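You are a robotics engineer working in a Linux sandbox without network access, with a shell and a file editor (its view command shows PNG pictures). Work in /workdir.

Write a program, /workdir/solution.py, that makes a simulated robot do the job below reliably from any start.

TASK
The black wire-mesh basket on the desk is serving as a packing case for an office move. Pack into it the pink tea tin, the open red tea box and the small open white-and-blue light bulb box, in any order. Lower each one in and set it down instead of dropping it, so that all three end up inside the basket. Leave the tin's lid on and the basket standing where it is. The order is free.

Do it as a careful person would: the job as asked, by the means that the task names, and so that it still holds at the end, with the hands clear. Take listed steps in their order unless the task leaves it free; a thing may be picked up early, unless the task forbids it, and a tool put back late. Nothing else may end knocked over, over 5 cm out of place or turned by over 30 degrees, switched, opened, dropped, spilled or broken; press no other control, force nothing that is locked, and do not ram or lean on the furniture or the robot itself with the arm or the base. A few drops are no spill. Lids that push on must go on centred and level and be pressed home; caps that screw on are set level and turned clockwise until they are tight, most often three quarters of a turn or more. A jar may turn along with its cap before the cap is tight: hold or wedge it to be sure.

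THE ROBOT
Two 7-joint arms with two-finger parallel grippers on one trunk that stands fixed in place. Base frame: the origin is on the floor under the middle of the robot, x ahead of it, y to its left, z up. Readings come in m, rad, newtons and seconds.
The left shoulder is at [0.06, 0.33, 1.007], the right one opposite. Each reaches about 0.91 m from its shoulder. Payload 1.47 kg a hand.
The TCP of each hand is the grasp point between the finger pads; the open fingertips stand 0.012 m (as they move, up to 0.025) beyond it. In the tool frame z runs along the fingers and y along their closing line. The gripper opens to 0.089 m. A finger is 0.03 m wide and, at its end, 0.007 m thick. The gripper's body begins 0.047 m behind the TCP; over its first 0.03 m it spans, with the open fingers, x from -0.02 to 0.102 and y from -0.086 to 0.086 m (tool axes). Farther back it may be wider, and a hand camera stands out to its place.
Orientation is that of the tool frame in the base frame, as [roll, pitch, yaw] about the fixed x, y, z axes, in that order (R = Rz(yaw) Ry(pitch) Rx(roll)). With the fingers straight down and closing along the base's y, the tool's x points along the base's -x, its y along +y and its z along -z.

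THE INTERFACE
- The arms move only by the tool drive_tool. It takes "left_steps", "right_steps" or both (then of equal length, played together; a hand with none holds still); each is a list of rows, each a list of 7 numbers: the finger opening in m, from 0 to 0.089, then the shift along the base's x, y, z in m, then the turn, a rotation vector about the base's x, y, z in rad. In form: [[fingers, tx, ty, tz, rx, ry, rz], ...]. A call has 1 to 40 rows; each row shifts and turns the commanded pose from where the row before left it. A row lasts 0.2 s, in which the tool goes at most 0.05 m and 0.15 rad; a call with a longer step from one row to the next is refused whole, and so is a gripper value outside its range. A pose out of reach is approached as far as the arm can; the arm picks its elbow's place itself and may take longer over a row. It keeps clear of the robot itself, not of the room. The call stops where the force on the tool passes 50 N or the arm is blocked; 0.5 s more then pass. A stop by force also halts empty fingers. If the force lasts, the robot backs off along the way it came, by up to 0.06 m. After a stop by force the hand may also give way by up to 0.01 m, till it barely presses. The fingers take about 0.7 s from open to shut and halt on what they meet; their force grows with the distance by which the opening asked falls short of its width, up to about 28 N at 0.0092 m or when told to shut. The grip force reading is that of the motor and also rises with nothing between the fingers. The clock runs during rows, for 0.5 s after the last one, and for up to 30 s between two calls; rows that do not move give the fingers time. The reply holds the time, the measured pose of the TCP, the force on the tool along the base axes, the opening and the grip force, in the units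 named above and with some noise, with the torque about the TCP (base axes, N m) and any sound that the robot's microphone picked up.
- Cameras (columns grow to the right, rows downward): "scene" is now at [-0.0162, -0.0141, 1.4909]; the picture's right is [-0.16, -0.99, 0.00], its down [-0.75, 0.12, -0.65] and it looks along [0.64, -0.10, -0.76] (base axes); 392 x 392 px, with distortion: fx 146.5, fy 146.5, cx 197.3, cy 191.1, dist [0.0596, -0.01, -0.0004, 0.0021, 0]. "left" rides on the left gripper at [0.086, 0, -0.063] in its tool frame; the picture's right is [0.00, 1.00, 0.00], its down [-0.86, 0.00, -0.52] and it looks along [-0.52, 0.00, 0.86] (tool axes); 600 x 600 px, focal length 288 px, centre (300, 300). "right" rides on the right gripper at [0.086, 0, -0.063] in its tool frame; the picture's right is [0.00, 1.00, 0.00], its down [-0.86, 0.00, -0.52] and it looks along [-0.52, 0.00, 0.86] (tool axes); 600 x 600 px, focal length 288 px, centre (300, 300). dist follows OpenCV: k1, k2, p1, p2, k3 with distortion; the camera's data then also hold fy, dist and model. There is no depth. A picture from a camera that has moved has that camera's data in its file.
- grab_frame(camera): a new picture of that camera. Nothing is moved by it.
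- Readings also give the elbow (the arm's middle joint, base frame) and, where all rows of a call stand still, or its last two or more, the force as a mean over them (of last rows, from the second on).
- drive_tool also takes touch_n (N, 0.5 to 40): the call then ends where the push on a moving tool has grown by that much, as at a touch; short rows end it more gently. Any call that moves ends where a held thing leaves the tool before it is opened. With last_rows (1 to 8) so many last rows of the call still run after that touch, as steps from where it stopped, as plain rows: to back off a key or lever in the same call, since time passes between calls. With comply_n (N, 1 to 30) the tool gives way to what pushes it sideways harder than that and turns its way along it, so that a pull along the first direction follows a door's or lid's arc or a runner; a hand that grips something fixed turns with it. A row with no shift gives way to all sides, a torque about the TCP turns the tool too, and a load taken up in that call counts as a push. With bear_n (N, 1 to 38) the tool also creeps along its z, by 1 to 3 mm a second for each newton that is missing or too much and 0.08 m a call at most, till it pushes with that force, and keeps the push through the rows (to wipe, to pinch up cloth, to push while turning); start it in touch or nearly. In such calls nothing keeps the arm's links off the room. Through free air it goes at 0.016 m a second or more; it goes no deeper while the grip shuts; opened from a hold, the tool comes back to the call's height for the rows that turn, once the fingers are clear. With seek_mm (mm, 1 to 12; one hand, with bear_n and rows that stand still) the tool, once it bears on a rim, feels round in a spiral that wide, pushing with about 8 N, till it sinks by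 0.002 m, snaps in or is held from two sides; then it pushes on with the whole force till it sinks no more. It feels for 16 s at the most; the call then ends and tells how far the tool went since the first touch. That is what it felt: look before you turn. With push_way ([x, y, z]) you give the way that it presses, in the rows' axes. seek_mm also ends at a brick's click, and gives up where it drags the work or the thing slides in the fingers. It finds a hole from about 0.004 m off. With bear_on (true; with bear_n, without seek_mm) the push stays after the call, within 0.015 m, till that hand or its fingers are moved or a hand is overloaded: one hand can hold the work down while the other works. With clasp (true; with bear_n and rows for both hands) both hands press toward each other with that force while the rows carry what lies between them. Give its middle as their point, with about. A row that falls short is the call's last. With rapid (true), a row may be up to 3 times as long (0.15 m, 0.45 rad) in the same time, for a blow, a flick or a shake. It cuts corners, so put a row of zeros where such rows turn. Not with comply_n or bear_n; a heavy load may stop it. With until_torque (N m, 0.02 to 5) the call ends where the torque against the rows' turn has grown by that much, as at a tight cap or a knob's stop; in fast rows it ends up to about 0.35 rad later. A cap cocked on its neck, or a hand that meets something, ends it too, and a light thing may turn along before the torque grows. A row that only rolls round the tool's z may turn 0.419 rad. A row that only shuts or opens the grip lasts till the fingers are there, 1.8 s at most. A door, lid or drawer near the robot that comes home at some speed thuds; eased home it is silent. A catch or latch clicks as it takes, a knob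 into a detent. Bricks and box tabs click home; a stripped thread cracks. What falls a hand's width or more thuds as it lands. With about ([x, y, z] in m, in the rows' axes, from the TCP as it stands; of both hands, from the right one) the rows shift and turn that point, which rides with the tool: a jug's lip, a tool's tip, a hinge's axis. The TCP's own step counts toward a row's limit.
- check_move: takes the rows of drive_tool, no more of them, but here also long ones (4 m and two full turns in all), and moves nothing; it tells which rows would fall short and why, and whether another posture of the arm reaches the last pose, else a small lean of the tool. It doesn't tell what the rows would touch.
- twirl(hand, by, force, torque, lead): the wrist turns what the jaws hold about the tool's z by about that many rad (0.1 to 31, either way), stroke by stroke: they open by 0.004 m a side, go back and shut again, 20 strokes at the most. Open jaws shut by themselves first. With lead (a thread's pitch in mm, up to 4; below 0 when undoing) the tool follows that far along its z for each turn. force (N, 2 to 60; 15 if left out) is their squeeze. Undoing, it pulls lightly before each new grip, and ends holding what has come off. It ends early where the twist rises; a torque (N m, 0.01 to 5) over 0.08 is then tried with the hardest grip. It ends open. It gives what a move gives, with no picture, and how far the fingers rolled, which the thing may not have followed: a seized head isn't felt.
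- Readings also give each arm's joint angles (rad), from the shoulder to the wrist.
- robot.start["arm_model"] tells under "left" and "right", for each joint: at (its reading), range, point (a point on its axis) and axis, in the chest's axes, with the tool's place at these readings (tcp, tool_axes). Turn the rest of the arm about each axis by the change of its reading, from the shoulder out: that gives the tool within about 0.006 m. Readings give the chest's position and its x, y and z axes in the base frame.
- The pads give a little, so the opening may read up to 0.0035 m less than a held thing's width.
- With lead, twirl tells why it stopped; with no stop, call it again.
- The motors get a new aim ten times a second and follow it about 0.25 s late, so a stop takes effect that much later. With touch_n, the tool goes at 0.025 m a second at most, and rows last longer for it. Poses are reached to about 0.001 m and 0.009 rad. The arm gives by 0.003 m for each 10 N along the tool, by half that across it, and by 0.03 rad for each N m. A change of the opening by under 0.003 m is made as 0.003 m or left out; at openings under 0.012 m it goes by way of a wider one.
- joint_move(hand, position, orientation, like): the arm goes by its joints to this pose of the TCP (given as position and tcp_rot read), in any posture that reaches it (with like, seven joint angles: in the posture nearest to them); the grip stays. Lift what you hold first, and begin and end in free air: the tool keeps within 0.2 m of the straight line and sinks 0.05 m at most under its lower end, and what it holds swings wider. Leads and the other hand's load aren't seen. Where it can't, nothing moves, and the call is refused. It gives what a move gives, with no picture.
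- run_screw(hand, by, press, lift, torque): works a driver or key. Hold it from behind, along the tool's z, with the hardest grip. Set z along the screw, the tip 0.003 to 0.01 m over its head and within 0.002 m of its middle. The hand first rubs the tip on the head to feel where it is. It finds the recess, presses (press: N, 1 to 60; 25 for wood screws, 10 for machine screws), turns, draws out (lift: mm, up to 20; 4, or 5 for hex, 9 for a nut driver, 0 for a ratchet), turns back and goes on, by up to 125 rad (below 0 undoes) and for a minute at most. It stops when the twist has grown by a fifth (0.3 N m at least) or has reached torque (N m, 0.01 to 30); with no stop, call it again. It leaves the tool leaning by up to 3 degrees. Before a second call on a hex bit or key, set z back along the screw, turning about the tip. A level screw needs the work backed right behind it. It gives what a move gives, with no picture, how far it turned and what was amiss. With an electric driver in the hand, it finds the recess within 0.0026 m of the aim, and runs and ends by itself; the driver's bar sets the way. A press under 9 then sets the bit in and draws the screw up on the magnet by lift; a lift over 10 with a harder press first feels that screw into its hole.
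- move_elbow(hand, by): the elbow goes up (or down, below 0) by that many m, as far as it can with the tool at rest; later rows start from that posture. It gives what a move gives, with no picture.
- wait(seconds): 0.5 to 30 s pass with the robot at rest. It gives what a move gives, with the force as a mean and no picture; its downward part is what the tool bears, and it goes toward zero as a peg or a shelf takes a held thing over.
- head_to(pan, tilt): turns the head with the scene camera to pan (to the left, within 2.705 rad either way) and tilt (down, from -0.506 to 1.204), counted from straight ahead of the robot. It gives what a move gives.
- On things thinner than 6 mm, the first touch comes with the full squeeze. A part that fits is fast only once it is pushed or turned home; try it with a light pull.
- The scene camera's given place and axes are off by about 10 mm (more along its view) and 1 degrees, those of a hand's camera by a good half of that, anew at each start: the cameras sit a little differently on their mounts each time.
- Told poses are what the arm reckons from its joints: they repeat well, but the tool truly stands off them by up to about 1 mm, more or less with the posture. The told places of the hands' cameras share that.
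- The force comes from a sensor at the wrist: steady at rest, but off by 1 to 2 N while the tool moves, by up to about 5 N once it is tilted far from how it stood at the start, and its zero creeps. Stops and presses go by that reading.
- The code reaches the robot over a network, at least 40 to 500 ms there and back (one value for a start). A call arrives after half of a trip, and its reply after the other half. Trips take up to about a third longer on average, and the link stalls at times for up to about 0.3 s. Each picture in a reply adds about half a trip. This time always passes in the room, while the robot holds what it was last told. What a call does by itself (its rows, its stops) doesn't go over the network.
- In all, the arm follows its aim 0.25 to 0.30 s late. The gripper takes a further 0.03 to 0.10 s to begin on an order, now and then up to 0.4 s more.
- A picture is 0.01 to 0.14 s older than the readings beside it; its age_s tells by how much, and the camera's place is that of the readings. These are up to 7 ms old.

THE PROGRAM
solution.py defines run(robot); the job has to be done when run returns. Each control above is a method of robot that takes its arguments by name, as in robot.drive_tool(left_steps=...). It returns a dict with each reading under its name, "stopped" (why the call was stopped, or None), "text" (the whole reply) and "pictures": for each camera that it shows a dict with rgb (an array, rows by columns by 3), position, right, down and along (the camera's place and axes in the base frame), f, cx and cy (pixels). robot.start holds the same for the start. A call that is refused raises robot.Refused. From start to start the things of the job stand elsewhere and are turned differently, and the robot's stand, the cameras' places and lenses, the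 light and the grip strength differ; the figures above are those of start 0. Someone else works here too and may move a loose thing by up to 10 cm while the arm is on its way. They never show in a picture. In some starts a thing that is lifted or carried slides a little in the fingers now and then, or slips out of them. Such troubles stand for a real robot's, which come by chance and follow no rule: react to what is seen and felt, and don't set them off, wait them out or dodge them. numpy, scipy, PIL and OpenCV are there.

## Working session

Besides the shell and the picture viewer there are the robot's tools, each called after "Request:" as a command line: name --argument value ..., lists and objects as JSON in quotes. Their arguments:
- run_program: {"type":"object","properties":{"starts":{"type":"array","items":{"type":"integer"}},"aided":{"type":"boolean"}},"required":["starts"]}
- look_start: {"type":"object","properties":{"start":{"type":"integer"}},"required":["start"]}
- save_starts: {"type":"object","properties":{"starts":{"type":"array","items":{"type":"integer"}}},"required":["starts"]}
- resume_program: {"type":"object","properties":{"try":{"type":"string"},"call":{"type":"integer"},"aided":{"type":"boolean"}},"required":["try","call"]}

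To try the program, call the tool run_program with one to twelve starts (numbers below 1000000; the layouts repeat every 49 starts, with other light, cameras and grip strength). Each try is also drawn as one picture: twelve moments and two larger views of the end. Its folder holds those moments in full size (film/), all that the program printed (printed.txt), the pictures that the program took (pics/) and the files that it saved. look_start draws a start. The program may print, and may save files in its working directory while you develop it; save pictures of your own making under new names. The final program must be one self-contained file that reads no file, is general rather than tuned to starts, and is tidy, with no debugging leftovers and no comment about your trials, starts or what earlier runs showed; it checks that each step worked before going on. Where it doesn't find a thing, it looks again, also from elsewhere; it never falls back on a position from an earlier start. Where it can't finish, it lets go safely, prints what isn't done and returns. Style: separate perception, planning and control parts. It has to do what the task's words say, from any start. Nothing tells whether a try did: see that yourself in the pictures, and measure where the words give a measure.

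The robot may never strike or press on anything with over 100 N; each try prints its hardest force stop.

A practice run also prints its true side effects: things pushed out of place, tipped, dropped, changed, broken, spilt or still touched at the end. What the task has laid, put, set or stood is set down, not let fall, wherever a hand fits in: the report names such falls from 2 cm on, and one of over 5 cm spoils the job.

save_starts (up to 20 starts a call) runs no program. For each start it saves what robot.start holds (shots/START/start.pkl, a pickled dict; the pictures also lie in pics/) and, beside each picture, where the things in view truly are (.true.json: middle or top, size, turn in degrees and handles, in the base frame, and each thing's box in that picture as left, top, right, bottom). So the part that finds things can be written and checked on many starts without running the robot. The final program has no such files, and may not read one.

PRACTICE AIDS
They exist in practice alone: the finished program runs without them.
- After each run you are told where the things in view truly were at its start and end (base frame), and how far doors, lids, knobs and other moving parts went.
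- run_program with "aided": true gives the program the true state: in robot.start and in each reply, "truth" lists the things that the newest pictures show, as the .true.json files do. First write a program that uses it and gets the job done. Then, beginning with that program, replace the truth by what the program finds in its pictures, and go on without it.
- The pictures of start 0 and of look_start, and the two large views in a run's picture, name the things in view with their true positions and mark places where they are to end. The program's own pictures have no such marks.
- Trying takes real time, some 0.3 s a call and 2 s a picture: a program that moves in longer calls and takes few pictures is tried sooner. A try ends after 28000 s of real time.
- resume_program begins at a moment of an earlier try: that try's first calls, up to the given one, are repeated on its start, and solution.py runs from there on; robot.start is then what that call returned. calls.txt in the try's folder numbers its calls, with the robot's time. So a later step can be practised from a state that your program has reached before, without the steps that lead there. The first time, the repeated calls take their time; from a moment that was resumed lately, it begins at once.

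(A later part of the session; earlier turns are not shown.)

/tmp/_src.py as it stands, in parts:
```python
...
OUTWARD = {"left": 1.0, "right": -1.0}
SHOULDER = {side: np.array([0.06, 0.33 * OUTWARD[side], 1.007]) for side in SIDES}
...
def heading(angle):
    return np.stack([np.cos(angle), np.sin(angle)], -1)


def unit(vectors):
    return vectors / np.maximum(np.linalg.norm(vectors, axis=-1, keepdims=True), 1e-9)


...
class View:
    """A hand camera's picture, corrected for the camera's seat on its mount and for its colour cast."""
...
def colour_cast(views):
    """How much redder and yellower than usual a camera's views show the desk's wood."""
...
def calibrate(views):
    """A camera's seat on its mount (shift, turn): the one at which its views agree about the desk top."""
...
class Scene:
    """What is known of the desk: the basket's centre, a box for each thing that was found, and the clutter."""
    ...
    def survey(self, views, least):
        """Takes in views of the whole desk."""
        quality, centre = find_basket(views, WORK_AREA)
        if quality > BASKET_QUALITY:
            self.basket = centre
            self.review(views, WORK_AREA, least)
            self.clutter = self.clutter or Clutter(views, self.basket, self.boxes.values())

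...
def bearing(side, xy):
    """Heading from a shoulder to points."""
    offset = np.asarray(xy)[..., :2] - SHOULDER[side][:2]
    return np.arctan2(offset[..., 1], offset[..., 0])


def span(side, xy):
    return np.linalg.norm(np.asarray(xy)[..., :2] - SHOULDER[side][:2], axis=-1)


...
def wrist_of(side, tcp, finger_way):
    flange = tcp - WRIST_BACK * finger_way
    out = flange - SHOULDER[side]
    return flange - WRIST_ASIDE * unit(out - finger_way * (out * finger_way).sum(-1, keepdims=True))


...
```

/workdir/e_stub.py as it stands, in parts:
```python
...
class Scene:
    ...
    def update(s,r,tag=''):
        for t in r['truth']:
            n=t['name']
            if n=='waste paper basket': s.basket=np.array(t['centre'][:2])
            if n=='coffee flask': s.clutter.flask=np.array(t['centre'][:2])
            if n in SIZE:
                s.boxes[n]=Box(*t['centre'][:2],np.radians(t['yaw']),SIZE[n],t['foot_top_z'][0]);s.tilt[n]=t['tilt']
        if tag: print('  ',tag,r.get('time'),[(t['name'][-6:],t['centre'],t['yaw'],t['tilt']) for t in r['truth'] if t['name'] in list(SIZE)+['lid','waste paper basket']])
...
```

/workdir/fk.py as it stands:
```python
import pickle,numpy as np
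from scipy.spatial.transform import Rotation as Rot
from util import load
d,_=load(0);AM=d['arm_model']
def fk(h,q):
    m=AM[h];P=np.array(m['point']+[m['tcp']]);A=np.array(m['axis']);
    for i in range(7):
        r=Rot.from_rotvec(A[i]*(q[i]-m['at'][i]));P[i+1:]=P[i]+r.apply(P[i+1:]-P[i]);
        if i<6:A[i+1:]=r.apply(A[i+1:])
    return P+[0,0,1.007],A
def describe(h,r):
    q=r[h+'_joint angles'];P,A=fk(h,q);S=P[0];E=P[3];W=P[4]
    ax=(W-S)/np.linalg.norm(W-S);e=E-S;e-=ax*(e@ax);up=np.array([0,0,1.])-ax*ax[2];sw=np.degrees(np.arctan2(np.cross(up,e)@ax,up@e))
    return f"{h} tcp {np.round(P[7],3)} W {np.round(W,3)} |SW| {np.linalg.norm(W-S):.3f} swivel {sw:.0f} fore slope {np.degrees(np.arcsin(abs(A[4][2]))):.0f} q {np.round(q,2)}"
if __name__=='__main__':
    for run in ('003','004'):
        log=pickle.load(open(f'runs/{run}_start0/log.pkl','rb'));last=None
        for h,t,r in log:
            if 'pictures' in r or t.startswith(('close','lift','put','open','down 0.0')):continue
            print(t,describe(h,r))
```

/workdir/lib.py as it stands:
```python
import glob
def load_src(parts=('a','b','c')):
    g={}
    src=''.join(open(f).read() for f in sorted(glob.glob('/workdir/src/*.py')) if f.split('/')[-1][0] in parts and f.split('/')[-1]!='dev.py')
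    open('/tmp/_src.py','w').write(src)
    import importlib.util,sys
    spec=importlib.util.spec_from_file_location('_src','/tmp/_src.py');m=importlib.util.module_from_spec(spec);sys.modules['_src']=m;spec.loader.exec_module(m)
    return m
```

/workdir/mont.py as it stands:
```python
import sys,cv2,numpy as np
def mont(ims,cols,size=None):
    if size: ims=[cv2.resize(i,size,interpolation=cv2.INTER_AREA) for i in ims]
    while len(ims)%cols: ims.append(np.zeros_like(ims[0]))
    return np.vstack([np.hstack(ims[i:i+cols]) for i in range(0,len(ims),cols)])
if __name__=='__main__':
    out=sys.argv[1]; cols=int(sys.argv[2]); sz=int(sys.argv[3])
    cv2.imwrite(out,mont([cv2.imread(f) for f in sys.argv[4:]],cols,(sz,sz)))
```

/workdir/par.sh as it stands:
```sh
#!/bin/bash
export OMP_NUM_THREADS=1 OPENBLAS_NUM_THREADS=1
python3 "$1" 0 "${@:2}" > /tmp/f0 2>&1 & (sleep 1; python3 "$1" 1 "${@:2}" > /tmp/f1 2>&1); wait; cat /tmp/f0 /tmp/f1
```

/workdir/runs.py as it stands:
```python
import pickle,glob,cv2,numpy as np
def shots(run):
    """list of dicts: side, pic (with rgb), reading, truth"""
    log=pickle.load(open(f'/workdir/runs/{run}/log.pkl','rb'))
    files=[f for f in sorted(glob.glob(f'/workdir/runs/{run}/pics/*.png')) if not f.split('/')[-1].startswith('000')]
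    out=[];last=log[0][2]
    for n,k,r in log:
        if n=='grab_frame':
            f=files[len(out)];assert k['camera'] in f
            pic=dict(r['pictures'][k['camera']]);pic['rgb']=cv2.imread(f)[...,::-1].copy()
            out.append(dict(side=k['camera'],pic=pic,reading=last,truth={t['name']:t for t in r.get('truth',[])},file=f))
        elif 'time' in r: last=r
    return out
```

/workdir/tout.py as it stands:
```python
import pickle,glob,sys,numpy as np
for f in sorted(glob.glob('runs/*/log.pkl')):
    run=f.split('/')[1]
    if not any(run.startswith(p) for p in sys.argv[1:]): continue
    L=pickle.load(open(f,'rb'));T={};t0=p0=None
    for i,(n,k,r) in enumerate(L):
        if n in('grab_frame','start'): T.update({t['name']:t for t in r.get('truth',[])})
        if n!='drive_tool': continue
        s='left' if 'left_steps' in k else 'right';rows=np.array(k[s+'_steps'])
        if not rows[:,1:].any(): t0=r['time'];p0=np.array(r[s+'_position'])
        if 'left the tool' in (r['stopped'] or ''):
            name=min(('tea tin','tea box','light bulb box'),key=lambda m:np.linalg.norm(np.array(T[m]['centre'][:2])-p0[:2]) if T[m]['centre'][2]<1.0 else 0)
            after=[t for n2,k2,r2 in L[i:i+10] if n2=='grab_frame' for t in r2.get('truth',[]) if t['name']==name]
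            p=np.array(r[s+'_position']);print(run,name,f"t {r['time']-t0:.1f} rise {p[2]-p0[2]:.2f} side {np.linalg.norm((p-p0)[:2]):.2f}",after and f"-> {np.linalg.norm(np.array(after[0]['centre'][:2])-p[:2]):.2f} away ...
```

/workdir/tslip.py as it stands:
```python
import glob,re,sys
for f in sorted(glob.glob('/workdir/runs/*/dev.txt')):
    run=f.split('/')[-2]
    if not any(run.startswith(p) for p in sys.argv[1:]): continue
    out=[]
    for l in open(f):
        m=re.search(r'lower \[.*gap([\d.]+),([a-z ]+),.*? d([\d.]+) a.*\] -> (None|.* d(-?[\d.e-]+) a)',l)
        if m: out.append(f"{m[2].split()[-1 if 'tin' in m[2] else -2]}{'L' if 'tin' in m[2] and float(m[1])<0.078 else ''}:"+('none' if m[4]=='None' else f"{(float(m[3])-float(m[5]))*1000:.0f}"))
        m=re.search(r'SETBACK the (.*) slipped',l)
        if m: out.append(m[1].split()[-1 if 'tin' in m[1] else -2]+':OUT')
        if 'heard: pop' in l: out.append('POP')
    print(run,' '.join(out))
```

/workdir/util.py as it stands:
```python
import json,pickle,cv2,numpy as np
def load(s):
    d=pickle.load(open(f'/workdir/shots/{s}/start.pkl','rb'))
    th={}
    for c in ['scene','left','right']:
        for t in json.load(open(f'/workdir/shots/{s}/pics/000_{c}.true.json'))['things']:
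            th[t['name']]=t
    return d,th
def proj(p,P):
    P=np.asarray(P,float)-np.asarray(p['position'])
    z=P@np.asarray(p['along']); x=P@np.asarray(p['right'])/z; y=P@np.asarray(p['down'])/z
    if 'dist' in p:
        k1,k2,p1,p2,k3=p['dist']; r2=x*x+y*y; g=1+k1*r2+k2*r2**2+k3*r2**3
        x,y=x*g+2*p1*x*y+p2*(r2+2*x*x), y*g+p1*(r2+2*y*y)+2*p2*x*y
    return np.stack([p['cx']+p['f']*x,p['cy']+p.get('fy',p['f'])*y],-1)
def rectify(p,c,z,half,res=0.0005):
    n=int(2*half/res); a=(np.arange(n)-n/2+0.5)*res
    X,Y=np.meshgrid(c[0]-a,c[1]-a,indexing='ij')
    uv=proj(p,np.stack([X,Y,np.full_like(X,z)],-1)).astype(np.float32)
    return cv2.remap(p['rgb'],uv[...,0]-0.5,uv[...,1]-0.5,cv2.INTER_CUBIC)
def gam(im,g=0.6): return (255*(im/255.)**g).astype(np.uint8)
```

View /workdir/start0/pics/000_scene.png

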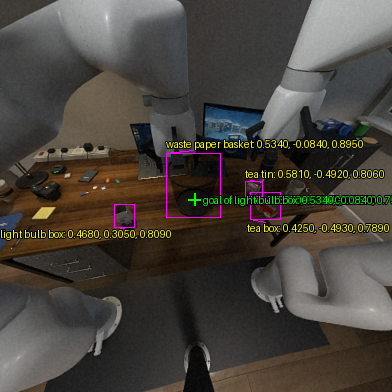

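```bash
cd /workdir && python3 -c "
import pickle,numpy as np
L=pickle.load(open('layouts.pkl','rb'))
for s,l in L.items():
    print(s,'edge %.3f'%l['edge'],'bk',np.round(l['basket'],2),' '.join(n.split()[-1 if 'tin' in n else -2]+str(np.round([b[0],b[1]],2))+'%d'%np.degrees(b[2]) for n,b in l['boxes'].items()))
"; python3 tslip.py 01; python3 tout.py 01
```

```text
0 edge 0.370 bk [ 0.53 -0.08] tin[ 0.58 -0.49]-144 bulb[0.47 0.3 ]107 tea[ 0.42 -0.49]-155
1 edge 0.420 bk [0.55 0.23] tin[ 0.69 -0.08]-39 bulb[0.51 0.54]-66 tea[ 0.54 -0.28]69
2 edge 0.470 bk [ 0.64 -0.13] tin[ 0.69 -0.38]-117 bulb[0.55 0.12]-41 tea[ 0.55 -0.46]-96
3 edge 0.370 bk [0.57 0.04] tin[ 0.6 -0.4]-39 bulb[0.48 0.36]108 tea[ 0.46 -0.32]-17
4 edge 0.370 bk [ 0.54 -0.19] tin[ 0.55 -0.41]-165 bulb[0.56 0.21]68 tea[ 0.49 -0.53]-27
5 edge 0.420 bk [0.57 0.07] tin[ 0.62 -0.5 ]180 bulb[0.54 0.38]-14 tea[ 0.48 -0.35]119
6 edge 0.420 bk [0.64 0.19] tin[ 0.49 -0.24]-41 bulb[0.48 0.41]-25 tea[ 0.61 -0.06]24
7 edge 0.420 bk [0.6  0.17] tin[ 0.64 -0.25]-37 bulb[0.5  0.54]-21 tea[ 0.48 -0.37]14
8 edge 0.420 bk [ 0.63 -0.08] tin[ 0.58 -0.3 ]49 bulb[0.58 0.25]5 tea[ 0.53 -0.51]138
9 edge 0.420 bk [0.54 0.03] tin[ 0.66 -0.27]-103 bulb[0.55 0.41]-27 tea[ 0.49 -0.38]50
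10 edge 0.420 bk [0.69 0.16] tin[ 0.69 -0.2 ]-45 bulb[0.48 0.23]77 tea[ 0.52 -0.19]88
11 edge 0.420 bk [ 0.6  -0.14] tin[ 0.63 -0.46]-49 bulb[0.5  0.22]-163 tea[ 0.55 -0.58]18
12 edge 0.420 bk [ 0.56 -0.09] tin[ 0.68 -0.33]-78 bulb[0.62 0.34]156 tea[ 0.5  -0.43]-55
13 edge 0.420 bk [ 0.57 -0.05] tin[ 0.48 -0.37]57 bulb[0.53 0.23]99 tea[ 0.53 -0.58]-147
14 edge 0.420 bk [ 0.53 -0.21] tin[ 0.5  -0.42]69 bulb[0.49 0.  ]4 tea[ 0.49 -0.56]24
15 edge 0.470 bk [ 0.6  -0.14] tin[ 0.7  -0.46]-159 bulb[0.66 0.22]-152 tea[ 0.53 -0.44]1
16 edge 0.420 bk [0.56 0.25] tin[ 0.63 -0.16]92 bulb[0.58 0.52]28 tea[ 0.52 -0.26]-104
17 edge 0.420 bk [ 0.6  -0.09] tin[ 0.61 -0.33]7 bulb[0.53 0.24]74 tea[ 0.65 -0.49]-81
18 edge 0.420 bk [ 0.55 -0.08] tin[ 0.68 -0.31]-90 bulb[0.45 0.18]163 tea[ 0.55 -0.35]-176
19 edge 0.420 bk [0.56 0.28] tin[ 0.65 -0.15]-173 bulb[0.47 0.56]21 tea[ 0.5  -0.22]-119
20 edge 0.420 bk [0.63 0.05] tin[ 0.57 -0.23]-143 bulb[0.61 0.37]-128 tea[ 0.52 -0.36]171
21 edge 0.470 bk [ 0.64 -0.09] tin[ 0.67 -0.33]87 bulb[0.56 0.2 ]101 tea[ 0.59 -0.45]166
22 edge 0.370 bk [0.59 0.12] tin[ 0.61 -0.12]-108 bulb[0.41 0.35]-62 tea[ 0.45 -0.18]135
23 edge 0.470 bk [0.62 0.17] tin[ 0.69 -0.12]-104 bulb[0.56 0.36]-72 tea[ 0.67 -0.31]156
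24 edge 0.370 bk [0.55 0.  ] tin[ 0.57 -0.47]-4 bulb[0.52 0.41]115 tea[ 0.61 -0.31]67
25 edge 0.370 bk [0.58 0.1 ] tin[ 0.64 -0.22]49 bulb[0.59 0.4 ]111 tea[ 0.51 -0.4 ]71
26 edge 0.420 bk [ 0.63 -0.16] tin[ 0.64 -0.52]-50 bulb[0.51 0.03]-77 tea[ 0.5  -0.49]59
27 edge 0.420 bk [0.66 0.11] tin[ 0.62 -0.33]-70 bulb[0.46 0.28]-25 tea[ 0.61 -0.19]-73
28 edge 0.370 bk [0.57 0.02] tin[ 0.64 -0.42]153 bulb[0.46 0.3 ]116 tea[ 0.47 -0.36]56
29 edge 0.420 bk [ 0.62 -0.09] tin[ 0.57 -0.53]-131 bulb[0.52 0.24]149 tea[ 0.48 -0.36]-169
30 edge 0.420 bk [0.67 0.13] tin[ 0.68 -0.38]-49 bulb[0.61 0.34]-61 tea[ 0.51 -0.35]10
31 edge 0.370 bk [0.52 0.05] tin[ 0.56 -0.28]-105 bulb[0.44 0.47]5 tea[ 0.43 -0.21]-1
32 edge 0.370 bk [0.5  0.17] tin[ 0.59 -0.14]106 bulb[0.64 0.52]-130 tea[ 0.43 -0.02]2
33 edge 0.370 bk [0.6  0.05] tin[ 0.59 -0.34]-145 bulb[0.57 0.44]-82 tea[ 0.43 -0.33]123
34 edge 0.370 bk [0.58 0.35] tin[0.58 0.02]17 bulb[0.58 0.58]-141 tea[ 0.5  -0.19]129
35 edge 0.370 bk [ 0.51 -0.05] tin[ 0.54 -0.55]-166 bulb[0.59 0.16]-12 tea[ 0.43 -0.34]-143
36 edge 0.420 bk [0.65 0.08] tin[ 0.67 -0.14]-10 bulb[0.49 0.38]94 tea[ 0.52 -0.26]169
37 edge 0.370 bk [0.55 0.1 ] tin[ 0.51 -0.4 ]-21 bulb[0.56 0.33]-22 tea[ 0.49 -0.22]146
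38 edge 0.470 bk [0.59 0.02] tin[ 0.54 -0.42]138 bulb[0.54 0.23]-94 tea[ 0.68 -0.22]158
39 edge 0.470 bk [ 0.59 -0.22] tin[ 0.63 -0.48]-13 bulb[0.53 0.21]-65 tea[ 0.52 -0.5 ]-100
011_start0 
011_start14 
011_start6 
013_start0 tin:0 bulb:1 tea:2
013_start10 POP tin:OUT bulb:18 tinL:8 tin:OUT tin:OUT tinL:5 tea:7
013_start12 tin:-1 bulb:18 tea:7
013_start16 tin:1 tin:1 bulb:-0 tea:0 tea:1
013_start17 tin:-1 bulb:14 bulb:5 tea:8
013_start18 tin:-1 bulb:-0 tea:3
013_start19 tin:2 tin:-1 bulb:1 tea:3
013_start20 tin:-1 bulb:19 tea:OUT tea:7
013_start21 tin:-0 bulb:1 bulb:13 bulb:5 tea:16
013_start22 
013_start23 tin:0 tin:-1 tea:1
013_start6 tin:1 tin:-0 bulb:0 tea:3
014_start16 
014_start6 
015_start10 
015_start16 
015_start6 
016_start22 tin:-1 bulb:-0 tea:2
016_start23 tin:-0 tin:1 bulb:-1 tea:0 tea:3
016_start24 POP tin:OUT bulb:16 tinL:12 tea:OUT tea:-3
016_start25 POP tin:OUT bulb:20 tinL:4 tea:OUT tea:-5
016_start27 tin:0 tin:-1 bulb:-0 tea:1 tea:2
016_start28 tin:-0 bulb:-0 tea:2
016_start29 tin:-0 bulb:1 bulb:-1 tea:1
016_start30 tin:1 tin:-0 bulb:0 tea:1 tea:5
016_start31 tin:-1 bulb:none bulb:OUT tea:-0
016_start32 tin:-1 bulb:3 tea:4
016_start33 tin:-0 bulb:-1 tea:3
016_start34 tin:-1 bulb:-1 tea:1
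017_start10 
017_start16 
017_start33 
017_start6 
018_start10 bulb:4 tin:OUT tin:OUT tinL:8 tinL:13 tea:OUT tea:-2
018_start12 bulb:OUT
018_start17 bulb:OUT bulb:7 tin:OUT tinL:10 tea:OUT tea:2
018_start20 bulb:OUT
018_start21 
018_start24 bulb:8 tin:OUT tinL:3 tea:OUT tea:OUT tea:-6
018_start25 bulb:11 tin:OUT tinL:2 tea:-1
018_start31 bulb:5 tinL:6 tea:OUT tea:6
019_start10 
019_start16 
019_start24 
019_start31 
019_start33 
019_start6 
013_start10 tea tin t 1.8 rise 0.13 side 0.00 -> 0.09 away tilt 90 z 0.787
013_start10 tea tin t 1.5 rise 0.10 side 0.00 -> 0.01 away tilt 90 z 0.787
013_start10 tea tin t 1.8 rise 0.11 side 0.00 -> 0.01 away tilt 90 z 0.787
013_start20 tea box t 5.5 rise 0.39 side 0.26 -> 0.05 away tilt 0 z 0.789
016_start24 tea tin t 1.8 rise 0.14 side 0.00 -> 0.09 away tilt 90 z 0.787
016_start24 tea box t 1.8 rise 0.16 side 0.00 -> 0.01 away tilt 0 z 0.789
016_start25 tea tin t 1.7 rise 0.12 side 0.00 -> 0.09 away tilt 90 z 0.787
016_start25 tea box t 3.2 rise 0.37 side 0.00 -> 0.01 away tilt 0 z 0.789
016_start31 light bulb box t 33.7 rise 0.35 side 0.47 -> 0.01 away tilt 34 z 0.909
018_start10 tea tin t 1.8 rise 0.13 side 0.00 -> 0.01 away tilt 88 z 0.789
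018_start10 tea tin t 1.9 rise 0.17 side 0.00 -> 0.02 away tilt 88 z 0.789
018_start10 tea box t 5.5 rise 0.38 side 0.15 -> 0.02 away tilt 0 z 0.789
018_start12 light bulb box t 7.0 rise 0.34 side 0.35 -> 0.10 away tilt 90 z 0.781
018_start17 light bulb box t 8.3 rise 0.34 side 0.32 -> 0.02 away tilt 0 z 0.813
018_start17 tea tin t 1.5 rise 0.09 side 0.00 -> 0.01 away tilt 88 z 0.789
018_start17 tea box t 1.8 rise 0.14 side 0.00 -> 0.01 away tilt 0 z 0.789
018_start20 light bulb box t 2.0 rise 0.18 side 0.00 -> 0.11 away tilt 90 z 0.781
018_start24 tea tin t 1.6 rise 0.10 side 0.00 -> 0.01 away tilt 88 z 0.789
018_start24 tea box t 3.4 rise 0.38 side 0.00 -> 0.01 away tilt 0 z 0.789
018_start24 tea box t 1.5 rise 0.10 side 0.00 -> 0.00 away tilt 0 z 0.789
018_start25 tea tin t 1.7 rise 0.12 side 0.00 -> 0.01 away tilt 86 z 0.79
018_start31 tea box t 1.8 rise 0.14 side 0.00 -> 0.01 away tilt 0 z 0.789
```

```bash
cd /workdir && cat runs/019_start{10,16,24,31,33,6}/dev.txt | cut -c1-170; cat tclut.py ds.py
```

```text
lean 0.55 short 0.004 way -1.0 gap 0.0815 8.4
15 True [] tilt 13 along 0.016 z 0.813 F [0.5, 0.2, -1.0] T [0.01, -0.05, -0.01] 0.0815
29 True [] tilt 28 along 0.033 z 0.816 F [0.3, 0.0, -1.4] T [-0.05, 0.0, -0.01] 0.0815
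44 True [] tilt 40 along 0.054 z 0.816 F [-0.1, 0.2, 1.3] T [-0.01, -0.04, -0.01] 0.0815
59 True [] tilt 57 along 0.073 z 0.81 F [-0.7, -0.8, 1.1] T [0.05, 0.04, 0.03] 0.0815
73 True [] tilt 72 along 0.09 z 0.801 F [0.3, 0.1, -1.4] T [0.03, -0.03, 0.01] 0.0815
88 True [] tilt 88 along 0.105 z 0.789 F [2.0, 1.2, 0.9] T [0.06, -0.01, 0.02] 0.0815
end {'name': 'tea tin', 'centre': [0.615, -0.277, 0.789], 'size': [0.074, 0.074, 0.113], 'yaw': -45.0, 'tilt': 88, 'foot_top_z': [0.75, 0.828]} {'name': 'lid', 'centre': 
lean 0.3 short 0.004 way -1.0 gap 0.0811 13.7
15 True [] tilt 15 along 0.017 z 0.814 F [0.2, 0.5, -2.3] T [-0.03, 0.04, -0.02] 0.0811
29 True [] tilt 17 along 0.043 z 0.816 F [0.6, -0.2, -2.5] T [0.04, 0.08, -0.03] 0.0811
44 True [] tilt 20 along 0.072 z 0.815 F [0.3, -1.8, 4.2] T [-0.07, 0.09, 0.0] 0.0815
59 True [] tilt 38 along 0.091 z 0.816 F [0.4, 1.6, 6.6] T [0.06, 0.14, -0.04] 0.0811
73 True [] tilt 62 along 0.098 z 0.807 F [-0.8, -0.2, 3.3] T [-0.37, 0.05, -0.06] 0.0811
88 True [] tilt 78 along 0.111 z 0.797 F [-0.6, 2.5, 5.9] T [-0.35, 0.2, -0.13] 0.0815
end {'name': 'tea tin', 'centre': [0.627, -0.049, 0.789], 'size': [0.074, 0.074, 0.113], 'yaw': 92.0, 'tilt': 88, 'foot_top_z': [0.75, 0.828]} {'name': 'lid', 'centre': [
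lean 0.3 short 0.003 way -1.0 gap 0.0816 4.5
15 True [] tilt 12 along 0.019 z 0.812 F [-0.1, 0.5, 0.1] T [-0.02, 0.05, -0.01] 0.0816
29 True [] tilt 15 along 0.045 z 0.814 F [0.0, 0.0, -2.2] T [-0.02, -0.02, -0.01] 0.0816
44 True [] tilt 22 along 0.071 z 0.815 F [-0.4, 0.2, 3.8] T [-0.03, 0.03, 0.0] 0.0816
59 True [] tilt 37 along 0.088 z 0.816 F [1.2, -1.0, 2.7] T [-0.02, -0.02, -0.01] 0.0811
73 True [] tilt 56 along 0.101 z 0.81 F [-0.5, -2.1, 4.8] T [0.14, -0.01, 0.01] 0.0811
88 True [] tilt 79 along 0.098 z 0.796 F [0.4, 0.0, -0.8] T [0.06, -0.05, -0.03] 0.0816
end {'name': 'tea tin', 'centre': [0.565, -0.568, 0.789], 'size': [0.074, 0.074, 0.113], 'yaw': -3.0, 'tilt': 88, 'foot_top_z': [0.75, 0.828]} {'name': 'lid', 'centre': [
lean 0.3 short 0.006 way -1.0 gap 0.0816 13.8
15 True [] tilt 14 along 0.016 z 0.813 F [-0.3, -0.2, -1.0] T [-0.06, 0.0, -0.01] 0.0816
29 True [] tilt 17 along 0.043 z 0.816 F [0.1, 0.0, -2.3] T [-0.01, 0.04, 0.01] 0.0816
44 True [] tilt 20 along 0.07 z 0.815 F [-0.2, 1.7, 5.7] T [0.05, -0.04, -0.02] 0.0816
59 True [] tilt 37 along 0.089 z 0.816 F [-0.7, -2.5, 8.1] T [-0.02, 0.03, 0.01] 0.0811
73 True [] tilt 63 along 0.096 z 0.807 F [-0.6, -1.0, 2.6] T [0.07, -0.06, 0.0] 0.0811
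88 True [] tilt 77 along 0.109 z 0.798 F [-1.7, -1.7, 6.2] T [0.45, 0.05, 0.13] 0.0816
end {'name': 'tea tin', 'centre': [0.536, -0.384, 0.789], 'size': [0.074, 0.074, 0.113], 'yaw': -105.0, 'tilt': 88, 'foot_top_z': [0.75, 0.828]} {'name': 'lid', 'centre':
lean 0 short 0.003 way 1.0 gap 0.0812 6.3
15 True [] tilt 0 along 0.027 z 0.815 F [-0.2, -0.1, -2.6] T [0.04, -0.02, 0.0] 0.0812
29 True [] tilt 0 along 0.059 z 0.817 F [-0.2, -0.1, -2.4] T [0.06, -0.01, -0.01] 0.0812
44 True [] tilt 0 along 0.088 z 0.811 F [-0.2, 0.0, -2.4] T [0.03, -0.03, 0.0] 0.0812
59 True [] tilt 0 along 0.113 z 0.806 F [-1.0, 1.6, 4.2] T [-0.02, -0.06, 0.0] 0.0812
73 False [] tilt 0 along 0.117 z 0.811 F [-0.3, -0.4, -1.8] T [0.08, -0.06, -0.02] 0.0809
88 False [] tilt 0 along 0.144 z 0.806 F [-10.0, 5.8, 31.6] T [-0.1, 0.09, -0.06] 0.0848
end {'name': 'tea tin', 'centre': [0.674, -0.453, 0.806], 'size': [0.074, 0.074, 0.113], 'yaw': -145.0, 'tilt': 0, 'foot_top_z': [0.75, 0.863]} {'name': 'lid', 'centre': 
lean 0 short 0.004 way 1.0 gap 0.0816 10.8
15 True [] tilt 1 along 0.029 z 0.815 F [-0.2, 0.0, -2.6] T [0.01, 0.0, 0.0] 0.0816
29 True [] tilt 0 along 0.059 z 0.818 F [-0.3, -0.1, -2.5] T [0.02, -0.03, 0.0] 0.0816
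44 True [] tilt 1 along 0.089 z 0.811 F [-0.1, 0.1, -2.5] T [0.01, 0.01, 0.0] 0.0816
59 True [] tilt 0 along 0.115 z 0.806 F [-1.3, 1.7, 7.4] T [-0.08, -0.02, 0.01] 0.0811
73 True [] tilt 0 along 0.13 z 0.806 F [-1.2, 2.3, 7.8] T [-0.01, -0.08, 0.09] 0.0811
88 False [] tilt 0 along 0.148 z 0.806 F [-9.0, 3.9, 41.5] T [-0.12, 0.05, 0.14] 0.0845
end {'name': 'tea tin', 'centre': [0.607, -0.335, 0.806], 'size': [0.074, 0.074, 0.113], 'yaw': -40.0, 'tilt': 0, 'foot_top_z': [0.75, 0.863]} {'name': 'lid', 'centre': [
from ds import *
import time
ims=[]
for r in ['007_start35','007_start14','007_start15','006_start4','007_start6','007_start11']:
    S=labelled(r);T={}
    for s in S[:8]:T.update(s['truth'])
    V=[s['view'] for s in S[:8]];q,bk=M.find_basket(V,M.WORK_AREA);print(q,(bk-T['waste paper basket']['centre'][:2])*1000)
    B=[tbox(T[n],M.SIZE[n]) for n in M.SIZE];t=time.time();c=M.Clutter(V,bk,B);print(time.time()-t)
    im=cv2.applyColorMap(((c.height-0.75)/0.3*255).astype(np.uint8),cv2.COLORMAP_TURBO);im=cv2.resize(im,None,fx=5,fy=5,interpolation=cv2.INTER_NEAREST)
    px=lambda p:(int((p[1]+0.95)*500+2),int((p[0]-0.3)*500+2))
    cv2.circle(im,px(bk),65,(255,255,255));cv2.line(im,px([c.edge[0],-1]),px([c.edge[0],1]),(0,255,255))
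    for b in B: cv2.polylines(im,[np.array([px(p) for p in b.points(M.CORNERS[[0,2,6,4]])])],True,(255,255,255))
    ims.append(im[::-1,::-1].copy())
cv2.imwrite('viz/a.png',mont(ims,2))
import glob,pickle,os,numpy as np
from runs import shots
RUNS=[r.split('/')[-1] for r in sorted(glob.glob('/workdir/runs/00[67]_*'))]
from lib import load_src
import cv2
from mont import mont
M=load_src()
MOUNTS=pickle.load(open('/workdir/mounts.pkl','rb'))
def labelled(run):
    """shots with view, stage label and target"""
    S=shots(run)
    for i,s in enumerate(S):
        side=s['side'];gap=s['reading'][side+'_finger_gap']
        v=M.View(s['pic'],gap);v.seat(MOUNTS[run,side]);s['view']=v;s['tcp']=np.array(s['reading'][side+'_position']);s['gap']=gap
        s['stage']='survey' if i<8 else 'other';s['target']=None
        if i>=8:
            near=[(np.linalg.norm(np.array(t['centre'][:2])-s['tcp'][:2])+abs(s['tcp'][2]-t['centre'][2])*0.05,n) for n,t in s['truth'].items() if n in M.SIZE]
            d,n=min(near) if near else (9,None)
            if d<0.13:
                t=s['truth'][n];h=s['tcp'][2]-t['foot_top_z'][1];s['target']=n
                hold=s['reading'][side+'_gripper_force']>10
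                bk=s['truth'].get('waste paper basket');inb=bk is not None and np.linalg.norm(np.array(t['centre'][:2])-bk['centre'][:2])<0.1
                s['stage']='held' if hold else 'packed' if inb else 'hover' if 0.09<h<0.125 else 'pre' if 0.02<h<0.05 else 'grasp' if h<0 else 'high'
    return S
def tbox(t,size=None):
    return M.Box(t['centre'][0],t['centre'][1],np.radians(t['yaw']),tuple(size or t['size']),t['foot_top_z'][0])
EDG=[(i,j) for i in range(8) for j in range(i) if (M.CORNERS[i]!=M.CORNERS[j]).sum()==1]
def draw(im,v,box,col=(0,255,0),k=1,off=(0,0)):
    p=(v.project(box.points(M.CORNERS))-off+0.5)*k-0.5
    for i,j in EDG: cv2.line(im,tuple((p[i]*16).clip(-1e6,1e6).astype(int).tolist()),tuple((p[j]*16).clip(-1e6,1e6).astype(int).tolist()),col,1,cv2.LINE_AA,4)
def crop(v,box,img=None,size=300,boxes=(),pad=1.25):
    p=v.project(box.points(M.CORNERS));c=(p.max(0)+p.min(0))/2;h=min((p.max(0)-p.min(0)).max()/2*pad+6,400);k=size/(2*h);off=c-h
    A=np.array([[k,0,(0.5-off[0])*k-0.5],[0,k,(0.5-off[1])*k-0.5]])
    im=cv2.warpAffine(v.rgb if img is None else img,A,(size,size),flags=cv2.INTER_CUBIC).copy()
    for b,col in boxes: draw(im,v,b,col,k,off)
    return im
def gam(im,g=0.6): return (255*(im/255.)**g).astype(np.uint8)
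```

```bash
cd /workdir && cat > theld.py <<'E'
import pickle,glob,sys,numpy as np
for f in sorted(glob.glob('runs/*/log.pkl')):
    run=f.split('/')[1]
    if not any(run.startswith(p) for p in sys.argv[1:]): continue
    L=pickle.load(open(f,'rb'));last=None;out=[];t0=0;d0=None;T={}
    for i,(n,k,r) in enumerate(L):
        if n=='drive_tool':
            last=r;s='left' if 'left_steps' in k else 'right';rows=np.array(k[s+'_steps'])
            if not rows[:,1:].any(): t0=r['time'];p0=np.array(r[s+'_position']);T0=dict(T)
        if n=='grab_frame' and last:
            T.update({t['name']:t for t in r.get('truth',[])})
            s=k['camera'];p=np.array(last[s+'_position'])
            for t in r.get('truth',[]):
                if t['name'] in('tea tin','tea box','light bulb box') and t['centre'][2]>1.05:
                    d=np.array(t['centre'])-p;d0=np.array(T0[t['name']]['centre'])-p0
                    out.append(f"{t['name'].split()[-1 if 'tin' in t['name'] else -2]}[t{last['time']-t0:.0f} dz{(d0[2]-d[2])*1000:.0f} xy{np.hypot(*d[:2])*1000:.0f} tilt{t['tilt']}]")
    print(run,' '.join(out))
E
python3 theld.py 013 016 018; sed -n 1,200p runs/016_start31/dev.txt | grep -n -i "lower\|take\|SETB\|STOP\|heard" | cut -c1-260
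```

```text
013_start0 tin[t8 dz0 xy10 tilt0] bulb[t7 dz-7 xy22 tilt23] tea[t6 dz-0 xy11 tilt1]
013_start10 bulb[t5 dz5 xy20 tilt20] tin[t8 dz-2 xy14 tilt94] tea[t8 dz10 xy10 tilt15]
013_start12 tin[t9 dz0 xy10 tilt3] bulb[t7 dz2 xy28 tilt22] tea[t6 dz1 xy9 tilt3]
013_start16 tin[t10 dz-1 xy11 tilt1] bulb[t9 dz-0 xy13 tilt0] tea[t6 dz0 xy11 tilt1]
013_start17 tin[t6 dz-2 xy10 tilt8] bulb[t7 dz3 xy14 tilt10] tea[t6 dz6 xy9 tilt9]
013_start18 tin[t6 dz-0 xy8 tilt1] bulb[t8 dz-1 xy11 tilt2] tea[t6 dz-1 xy9 tilt1]
013_start19 tin[t9 dz-0 xy10 tilt0] bulb[t7 dz-0 xy10 tilt1] tea[t7 dz0 xy11 tilt0]
013_start20 tin[t6 dz0 xy9 tilt21] bulb[t9 dz10 xy22 tilt18] tea[t6 dz7 xy7 tilt15]
013_start21 tin[t6 dz-2 xy10 tilt14] bulb[t8 dz4 xy18 tilt16] tea[t6 dz4 xy10 tilt15]
013_start23 tin[t10 dz0 xy10 tilt8]
013_start6 tin[t8 dz-0 xy12 tilt10] bulb[t9 dz-1 xy13 tilt12] tea[t6 dz0 xy10 tilt8]
016_start22 tin[t6 dz0 xy10 tilt24] bulb[t9 dz-1 xy13 tilt9] tea[t7 dz-0 xy11 tilt6]
016_start23 tin[t10 dz-2 xy12 tilt9] bulb[t10 dz-0 xy15 tilt9] tea[t8 dz-0 xy12 tilt8]
016_start24 bulb[t6 dz10 xy13 tilt10] tin[t10 dz5 xy8 tilt80] tea[t8 dz7 xy5 tilt12]
016_start25 bulb[t6 dz6 xy10 tilt6] tin[t6 dz1 xy4 tilt110] tea[t7 dz1 xy7 tilt12]
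016_start27 tin[t8 dz-2 xy14 tilt19] bulb[t10 dz-4 xy17 tilt20] tea[t6 dz0 xy12 tilt18]
016_start28 tin[t7 dz1 xy1 tilt9] bulb[t8 dz-2 xy14 tilt13] tea[t7 dz2 xy5 tilt12]
016_start29 tin[t7 dz-1 xy10 tilt11] bulb[t5 dz-2 xy16 tilt14] tea[t6 dz0 xy10 tilt12]
016_start30 tin[t6 dz-1 xy13 tilt17] bulb[t11 dz-4 xy19 tilt20] tea[t6 dz3 xy10 tilt18]
016_start31 tin[t9 dz-2 xy15 tilt13] bulb[t7 dz22 xy5 tilt13] bulb[t21 dz22 xy4 tilt15] tea[t7 dz-1 xy11 tilt10]
016_start32 tin[t7 dz-1 xy6 tilt19] bulb[t7 dz0 xy9 tilt0] tea[t10 dz5 xy4 tilt22]
016_start33 tin[t6 dz0 xy5 tilt17] bulb[t8 dz-3 xy13 tilt15] tea[t7 dz3 xy6 tilt21]
016_start34 tin[t7 dz0 xy11 tilt0] bulb[t8 dz-0 xy13 tilt0] tea[t9 dz-0 xy12 tilt0]
018_start10 bulb[t6 dz1 xy18 tilt20] tin[t9 dz7 xy16 tilt86] tea[t6 dz5 xy10 tilt17]
018_start12 
018_start17 bulb[t10 dz6 xy12 tilt8] tin[t7 dz9 xy10 tilt92] tea[t9 dz6 xy7 tilt10]
018_start20 
018_start21 
018_start24 bulb[t7 dz6 xy12 tilt10] tin[t9 dz4 xy7 tilt79] tea[t7 dz2 xy5 tilt11]
018_start25 bulb[t6 dz-0 xy11 tilt6] tin[t6 dz7 xy4 tilt106] tea[t8 dz1 xy8 tilt16]
018_start31 bulb[t6 dz6 xy9 tilt2] tin[t7 dz7 xy6 tilt95] tea[t6 dz5 xy6 tilt11]
12:  63.7 #28 take [right@[ 0.566 -0.272  1.19 ] gap0.0811,tea tin,right[ 0.566 -0.271  0.842  1.317  0.   ] d0.024 a0.010 room0.021 cost0.0] -> None 
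14:  87.2 #33 lower [right@[0.523 0.071 0.846] gap0.0811,tea tin,right[ 0.522  0.072  0.847 -1.755  0.   ] d0.024 a0.010 room0.016 cost0.8,True] -> right[ 0.523  0.071  0.846 -1.755  0.   ] d0.02529999999999997 a0.010 room0.016 cost0.8 
20: 115.8 #49 take [left@[0.444 0.467 1.19 ] gap0.0612,light bulb box,left[0.445 0.467 0.844 0.084 0.   ] d0.024 a0.010 room0.082 cost0.0] -> None 
22: 132.4 #54 lower [left@[0.508 0.004 1.19 ] gap0.0607,light bulb box,left[0.508 0.004 0.849 1.344 0.   ] d0.024 a0.010 room0.013 cost0.8,True] -> None 
24: 146.4 #59 STOP stopped in row 7 (left hand): the held thing left the tool; the commanded pose is now the measured one
25: 146.4 #59 heard: thud
26: 149.3 #61 SETBACK the light bulb box slipped out of the fingers [0.507 0.004 1.19 ]
52: 266.7 #119 take [right@[ 0.437 -0.208  1.19 ] gap0.0653,tea box,right[ 0.437 -0.207  0.804 -0.007  0.   ] d0.024 a0.010 room0.042 cost0.0] -> None 
54: 285.0 #124 lower [right@[0.52  0.053 0.925] gap0.0653,tea box,right[ 0.519  0.052  0.925 -1.735  0.   ] d0.024 a0.010 room0.019 cost0.4,True] -> right[ 0.52   0.053  0.925 -1.735  0.   ] d0.02409999999999988 a0.010 room0.019 cost0.4 
56: 291.4 #130 SETBACK the tea box does not stand as it was put [ 0.52   0.053  0.925 -1.735  0.   ]
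```

```bash
cd /workdir && mkdir -p old && cp -r src old/src_v1 && cat > mkscenes.py <<'E'
# real scenes (basket, boxes, clutter) from the surveys of earlier runs, for testing the planner offline
import sys,glob,pickle,numpy as np
from lib import load_src
from runs import shots
M=load_src();par=int(sys.argv[1]);runs={}
for f in sorted(glob.glob('runs/*/log.pkl')):
    r=f.split('/')[1]
    if r[:3] in('006','007','008','009','010','011','012','013','016'): runs[int(r.split('start')[1])]=r
out={}
for s in sorted(runs)[par::2]:
    try: S=shots(runs[s])[:8]
    except Exception as e: print(s,runs[s],'ERR',e);continue
    if len(S)<8: print(s,'few');continue
    V=[M.View(x['pic']) for x in S]
    for side in M.SIDES:
        vs=[v for v,x in zip(V,S) if x['side']==side];M.calibrate(vs);c=M.colour_cast(vs)
        for v in vs: v.cast=c
    sc=M.Scene();sc.survey(V,M.FAIR_QUALITY)
    print(s,runs[s],len(sc.boxes),flush=True)
    out[s]=dict(basket=sc.basket,boxes={n:(b.x,b.y,b.yaw,b.size,b.base) for n,b in sc.boxes.items()},clutter=sc.clutter.__dict__)
pickle.dump(out,open(f'scenes{par}.pkl','wb'))
E
time ./par.sh mkscenes.py | tr '\n' ';'
```

```text
0 013_start0 3;2 006_start2 3;4 006_start4 3;6 013_start6 3;8 007_start8 3;10 013_start10 3;12 013_start12 3;14 011_start14 3;16 013_start16 3;18 013_start18 3;20 013_start20 3;22 016_start22 3;24 016_start24 3;26 006_start26 3;28 016_start28 3;30 016_start30 3;32 016_start32 3;34 016_start34 3;39 007_start39 3;1 006_start1 3;3 006_start3 3;5 007_start5 3;7 007_start7 3;9 007_start9 3;11 007_start11 3;13 007_start13 3;15 007_start15 3;17 013_start17 3;19 013_start19 3;21 013_start21 3;23 016_start23 3;25 016_start25 3;27 016_start27 3;29 016_start29 3;31 016_start31 3;33 016_start33 3;35 007_start35 3;
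real	3m19.173s
user	6m19.900s
sys	0m5.661s
```

```bash
cd /workdir && cat > tarm.py <<'E'
import glob,pickle,numpy as np
from lib import load_src
from fk import fk
from scipy.spatial.transform import Rotation as Rot
M=load_src();rows=[]
for f in sorted(glob.glob('runs/01*/log.pkl')):
    try: L=pickle.load(open(f,'rb'))
    except Exception: continue
    for n,k,r in L:
        if n!='drive_tool' or len(k)==0: continue
        s='left' if 'left_steps' in k else 'right'
        p=np.array(r[s+'_position']);R=Rot.from_euler('xyz',r[s+'_tcp_rot']).as_matrix();q=r[s+'_joint angles'];P,A=fk(s,q)
        w=M.wrist_of(s,p,R[:,2]);b=M.bearing(s,p);out=R[:2,2]@M.heading(b);lat=R[:2,2]@M.heading(b+np.pi/2)*M.OUTWARD[s]
        rows.append([p[2],M.span(s,p),out,lat,np.linalg.norm(w-P[4]),np.linalg.norm(w-P[5]),np.linalg.norm(P[4]-P[0]),q[3],q[4],q[5]])
rows=np.array(rows);np.set_printoptions(precision=3,suppress=True,linewidth=150)
low=rows[rows[:,0]<1.0];print(len(low));
for r in low[np.argsort(-np.hypot(low[:,2],low[:,3]))[:14]]: print(r)
print('q6 min',rows[np.argsort(rows[:,9])[:5]]);print('SW min',rows[np.argsort(rows[:,6])[:5]])
from util import load
print(load(0)[0]['arm_model']['right'])
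E
python3 tarm.py
```

```text
1236
[ 0.849  0.488  0.15  -0.667  0.047  0.047  0.422  2.135  0.902  0.997]
[ 0.849  0.488  0.15  -0.666  0.047  0.047  0.422  2.135  0.902  0.997]
[ 0.999  0.616 -0.099  0.676  0.021  0.021  0.619  1.009 -0.595  1.676]
[ 0.85   0.617 -0.105  0.674  0.023  0.023  0.596  1.218 -0.606  1.415]
[ 0.85   0.618 -0.105  0.673  0.023  0.023  0.597  1.211 -0.606  1.421]
[ 0.85   0.487  0.678 -0.069  0.052  0.052  0.282  2.655  0.679 -0.553]
[ 1.     0.546 -0.209 -0.649  0.036  0.036  0.589  1.271  0.813  1.843]
[ 1.     0.486  0.153 -0.664  0.043  0.043  0.45   2.014  0.784  1.269]
[ 0.851  0.546 -0.212 -0.645  0.038  0.038  0.561  1.457  0.841  1.587]
[ 0.849  0.546 -0.214 -0.645  0.037  0.037  0.561  1.459  0.843  1.583]
[ 0.85   0.487  0.673 -0.07   0.053  0.053  0.284  2.651  0.691 -0.536]
[ 0.85   0.638 -0.183 -0.65   0.019  0.019  0.634  0.834  0.682  1.653]
[ 0.85   0.638 -0.182 -0.65   0.019  0.019  0.634  0.833  0.684  1.653]
[ 0.837  0.637 -0.196 -0.622  0.019  0.019  0.633  0.838  0.648  1.632]
q6 min [[ 0.85   0.487  0.678 -0.069  0.052  0.052  0.282  2.655  0.679 -0.553]
 [ 0.85   0.487  0.673 -0.07   0.053  0.053  0.284  2.651  0.691 -0.536]
 [ 1.     0.488  0.677 -0.072  0.014  0.014  0.294  2.616  0.236  0.099]
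 [ 0.804  0.468  0.249  0.027  0.002  0.002  0.334  2.473  0.04   0.253]
 [ 0.804  0.468  0.246  0.025  0.003  0.003  0.334  2.471  0.044  0.257]]
SW min [[ 0.85   0.487  0.678 -0.069  0.052  0.052  0.282  2.655  0.679 -0.553]
 [ 0.85   0.487  0.673 -0.07   0.053  0.053  0.284  2.651  0.691 -0.536]
 [ 0.845  0.357  0.004 -0.004  0.001  0.001  0.292  2.621 -0.016  0.691]
 [ 0.845  0.357  0.004 -0.004  0.001  0.001  0.292  2.62  -0.016  0.691]
 [ 1.     0.488  0.677 -0.072  0.014  0.014  0.294  2.616  0.236  0.099]]
{'at': [1.17269, -0.6449, -0.39095, 1.62159, -0.2707, 2.10888, -2.43107], 'range': [[-3.05433, 3.05433], [-2.02458, 2.05949], [-3.05433, 3.05433], [-0.05236, 3.15905], [-3.05433, 3.05433], [-1.65806, 3.10669], [-3.05433, 3.05433]], 'point': [[0.06, -0.33, 0.0], [0.06, -0.33, 0.0], [-0.0083, -0.4924, 0.2341], [0.0252, -0.4644, 0.2633], [0.2319, -0.3131, 0.5036], [0.2319, -0.3131, 0.5036], [0.2896, -0.2633, 0.4067]], 'axis': [[0.0, 0.0, 1.0], [-0.9218, 0.3877, 0.0], [-0.2331, -0.5541, 0.7991], [-0.7341, 0.6392, 0.2291], [0.6488, 0.5607, 0.5144], [-0.6538, 0.7567, -0.0002], [0.0019, 0.0013, -1.0]], 'slides': [False, False, False, False, False, False, False], 'tcp': [0.2898, -0.2631, 0.2569], 'tool_axes': [[-1.0, -0.0021, -0.0019], [-0.0021, 1.0, 0.0013], [0.0019, 0.0013, -1.0]]}
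```

```bash
cd /workdir && cat > tarm2.py <<'E'
import glob,pickle,numpy as np
from lib import load_src
from fk import fk
from scipy.spatial.transform import Rotation as Rot
M=load_src();rows=[];unit=M.unit
def forearm_way(side,wrist,sw):
    out=wrist-M.SHOULDER[side];length=np.linalg.norm(out,axis=-1,keepdims=True)
    bend=np.arccos(np.clip((M.FOREARM**2+length**2-M.UPPER_ARM**2)/(2*M.FOREARM*length),-1,1))+M.FOREARM_KINK
    aside=M.OUTWARD[side]*unit(np.cross([0,0,1],out));up=unit([0,0,1]-unit(out)*unit(out)[...,2:])
    return unit(out)*np.cos(bend)-(up*np.cos(sw)+aside*np.sin(sw))*np.sin(bend)
def wrist2(side,tcp,fw,sw=0.0):
    flange=wrist=tcp-M.WRIST_BACK*fw
    for _ in range(3):
        f=forearm_way(side,wrist,sw);wrist=flange-M.WRIST_ASIDE*unit(f-fw*(f*fw).sum(-1,keepdims=True))
    return wrist,np.arccos((f*fw).sum(-1))
for f in sorted(glob.glob('runs/01*/log.pkl')):
    try: L=pickle.load(open(f,'rb'))
    except Exception: continue
    for n,k,r in L:
        if n!='drive_tool' or len(k)==0: continue
        s='left' if 'left_steps' in k else 'right'
        p=np.array(r[s+'_position']);R=Rot.from_euler('xyz',r[s+'_tcp_rot']).as_matrix();q=r[s+'_joint angles'];P,A=fk(s,q)
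        if p[2]>1.01: continue
        w=M.wrist_of(s,p,R[:,2]);b=M.bearing(s,p);out=R[:2,2]@M.heading(b);lat=R[:2,2]@M.heading(b+np.pi/2)*M.OUTWARD[s]
        S,E,W=P[0],P[3],P[4];ax=unit(W-S);e=E-S;e-=ax*(e@ax);up=np.array([0,0,1.])-ax*ax[2];sw=-M.OUTWARD[s]*np.arctan2(np.cross(up,e)@ax,up@e)
        w2,a=wrist2(s,p,R[:,2]);w3,a3=wrist2(s,p,R[:,2],sw)
        rows.append([p[2],M.span(s,p),out,lat,np.linalg.norm(w-P[4]),np.linalg.norm(w2-P[4]),np.linalg.norm(w3-P[4]),sw,np.linalg.norm(P[4]-P[0]),q[4],q[5],a,a3])
rows=np.array(rows);np.set_printoptions(precision=3,suppress=True,linewidth=150)
print(np.percentile(rows[:,4:8],[0,5,50,95,99,100],axis=0))
for r in rows[np.argsort(-np.hypot(rows[:,2],rows[:,3]))[:40:3]]: print(r)
print()
for r in rows[np.argsort(-rows[:,5])[:30:3]]: print(r)
E
python3 tarm2.py
```

```text
[[ 0.     0.     0.    -0.907]
 [ 0.001  0.001  0.    -0.409]
 [ 0.007  0.007  0.001  0.03 ]
 [ 0.032  0.031  0.001  0.59 ]
 [ 0.044  0.043  0.001  0.923]
 [ 0.061  0.142  0.15   1.108]]
[ 0.849  0.488  0.15  -0.666  0.047  0.001  0.001  0.031  0.422  0.902  0.997  1.019  0.998]
[ 0.85   0.617 -0.105  0.674  0.023  0.002  0.001 -0.089  0.596 -0.606  1.415  1.454  1.422]
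[ 1.     0.546 -0.209 -0.649  0.036  0.008  0.    -0.268  0.589  0.813  1.843  1.739  1.847]
[ 0.851  0.546 -0.212 -0.645  0.038  0.01   0.001 -0.283  0.561  0.841  1.587  1.459  1.588]
[ 0.85   0.638 -0.183 -0.65   0.019  0.002  0.001 -0.057  0.634  0.682  1.653  1.641  1.657]
[ 0.837  0.637 -0.196 -0.622  0.019  0.002  0.001 -0.054  0.633  0.648  1.632  1.623  1.637]
[ 1.     0.687  0.1   -0.535  0.009  0.006  0.     0.255  0.632  0.333  1.44   1.495  1.442]
[ 0.837  0.588 -0.424  0.261  0.006  0.002  0.001 -0.078  0.633 -0.155  1.733  1.744  1.737]
[ 0.844  0.634 -0.235  0.426  0.002  0.009  0.001 -0.37   0.632 -0.054  1.552  1.594  1.554]
[ 0.839  0.651 -0.18   0.374  0.004  0.006  0.    -0.223  0.632 -0.143  1.484  1.512  1.485]
[ 1.002  0.725  0.216  0.143  0.004  0.001  0.001 -0.004  0.637 -0.154  1.312  1.311  1.311]
[ 0.866  0.532  0.254 -0.006  0.028  0.029  0.001  0.294  0.41  -0.525  0.562  0.491  0.562]
[ 0.93   0.599  0.044  0.248  0.006  0.007  0.001 -0.14   0.54  -0.134  1.091  1.117  1.095]
[ 0.997  0.678  0.205  0.143  0.003  0.003  0.001 -0.069  0.593 -0.094  1.134  1.144  1.138]

[ 0.85   0.487  0.673 -0.07   0.053  0.142  0.15   0.438  0.284  0.691 -0.536  0.105  0.177]
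[ 0.804  0.409  0.001  0.001  0.061  0.061  0.     1.076  0.365 -1.213  1.204  0.587  1.205]
[ 0.804  0.469 -0.001 -0.002  0.049  0.049  0.001  0.76   0.414 -0.962  0.986  0.652  0.988]
[ 0.845  0.467  0.    -0.     0.044  0.044  0.     0.705  0.415 -0.836  1.025  0.759  1.025]
[ 0.805  0.498  0.002  0.002  0.043  0.043  0.001 -0.674  0.438  0.867  0.949  0.687  0.95 ]
[ 0.938  0.435 -0.003  0.     0.043  0.043  0.     0.785  0.414 -0.735  1.26   1.01   1.261]
[ 0.804  0.703  0.185 -0.173  0.031  0.041  0.001  0.924  0.592 -0.894  1.009  0.821  1.014]
[ 0.89   0.467 -0.002  0.     0.04   0.04   0.001  0.692  0.424 -0.745  1.114  0.889  1.116]
[ 0.805  0.62  -0.004 -0.     0.039  0.039  0.001 -0.896  0.558  0.977  1.22   0.919  1.224]
[ 0.863  0.46  -0.002 -0.007  0.037  0.038  0.     0.583  0.408 -0.688  0.981  0.806  0.985]
```

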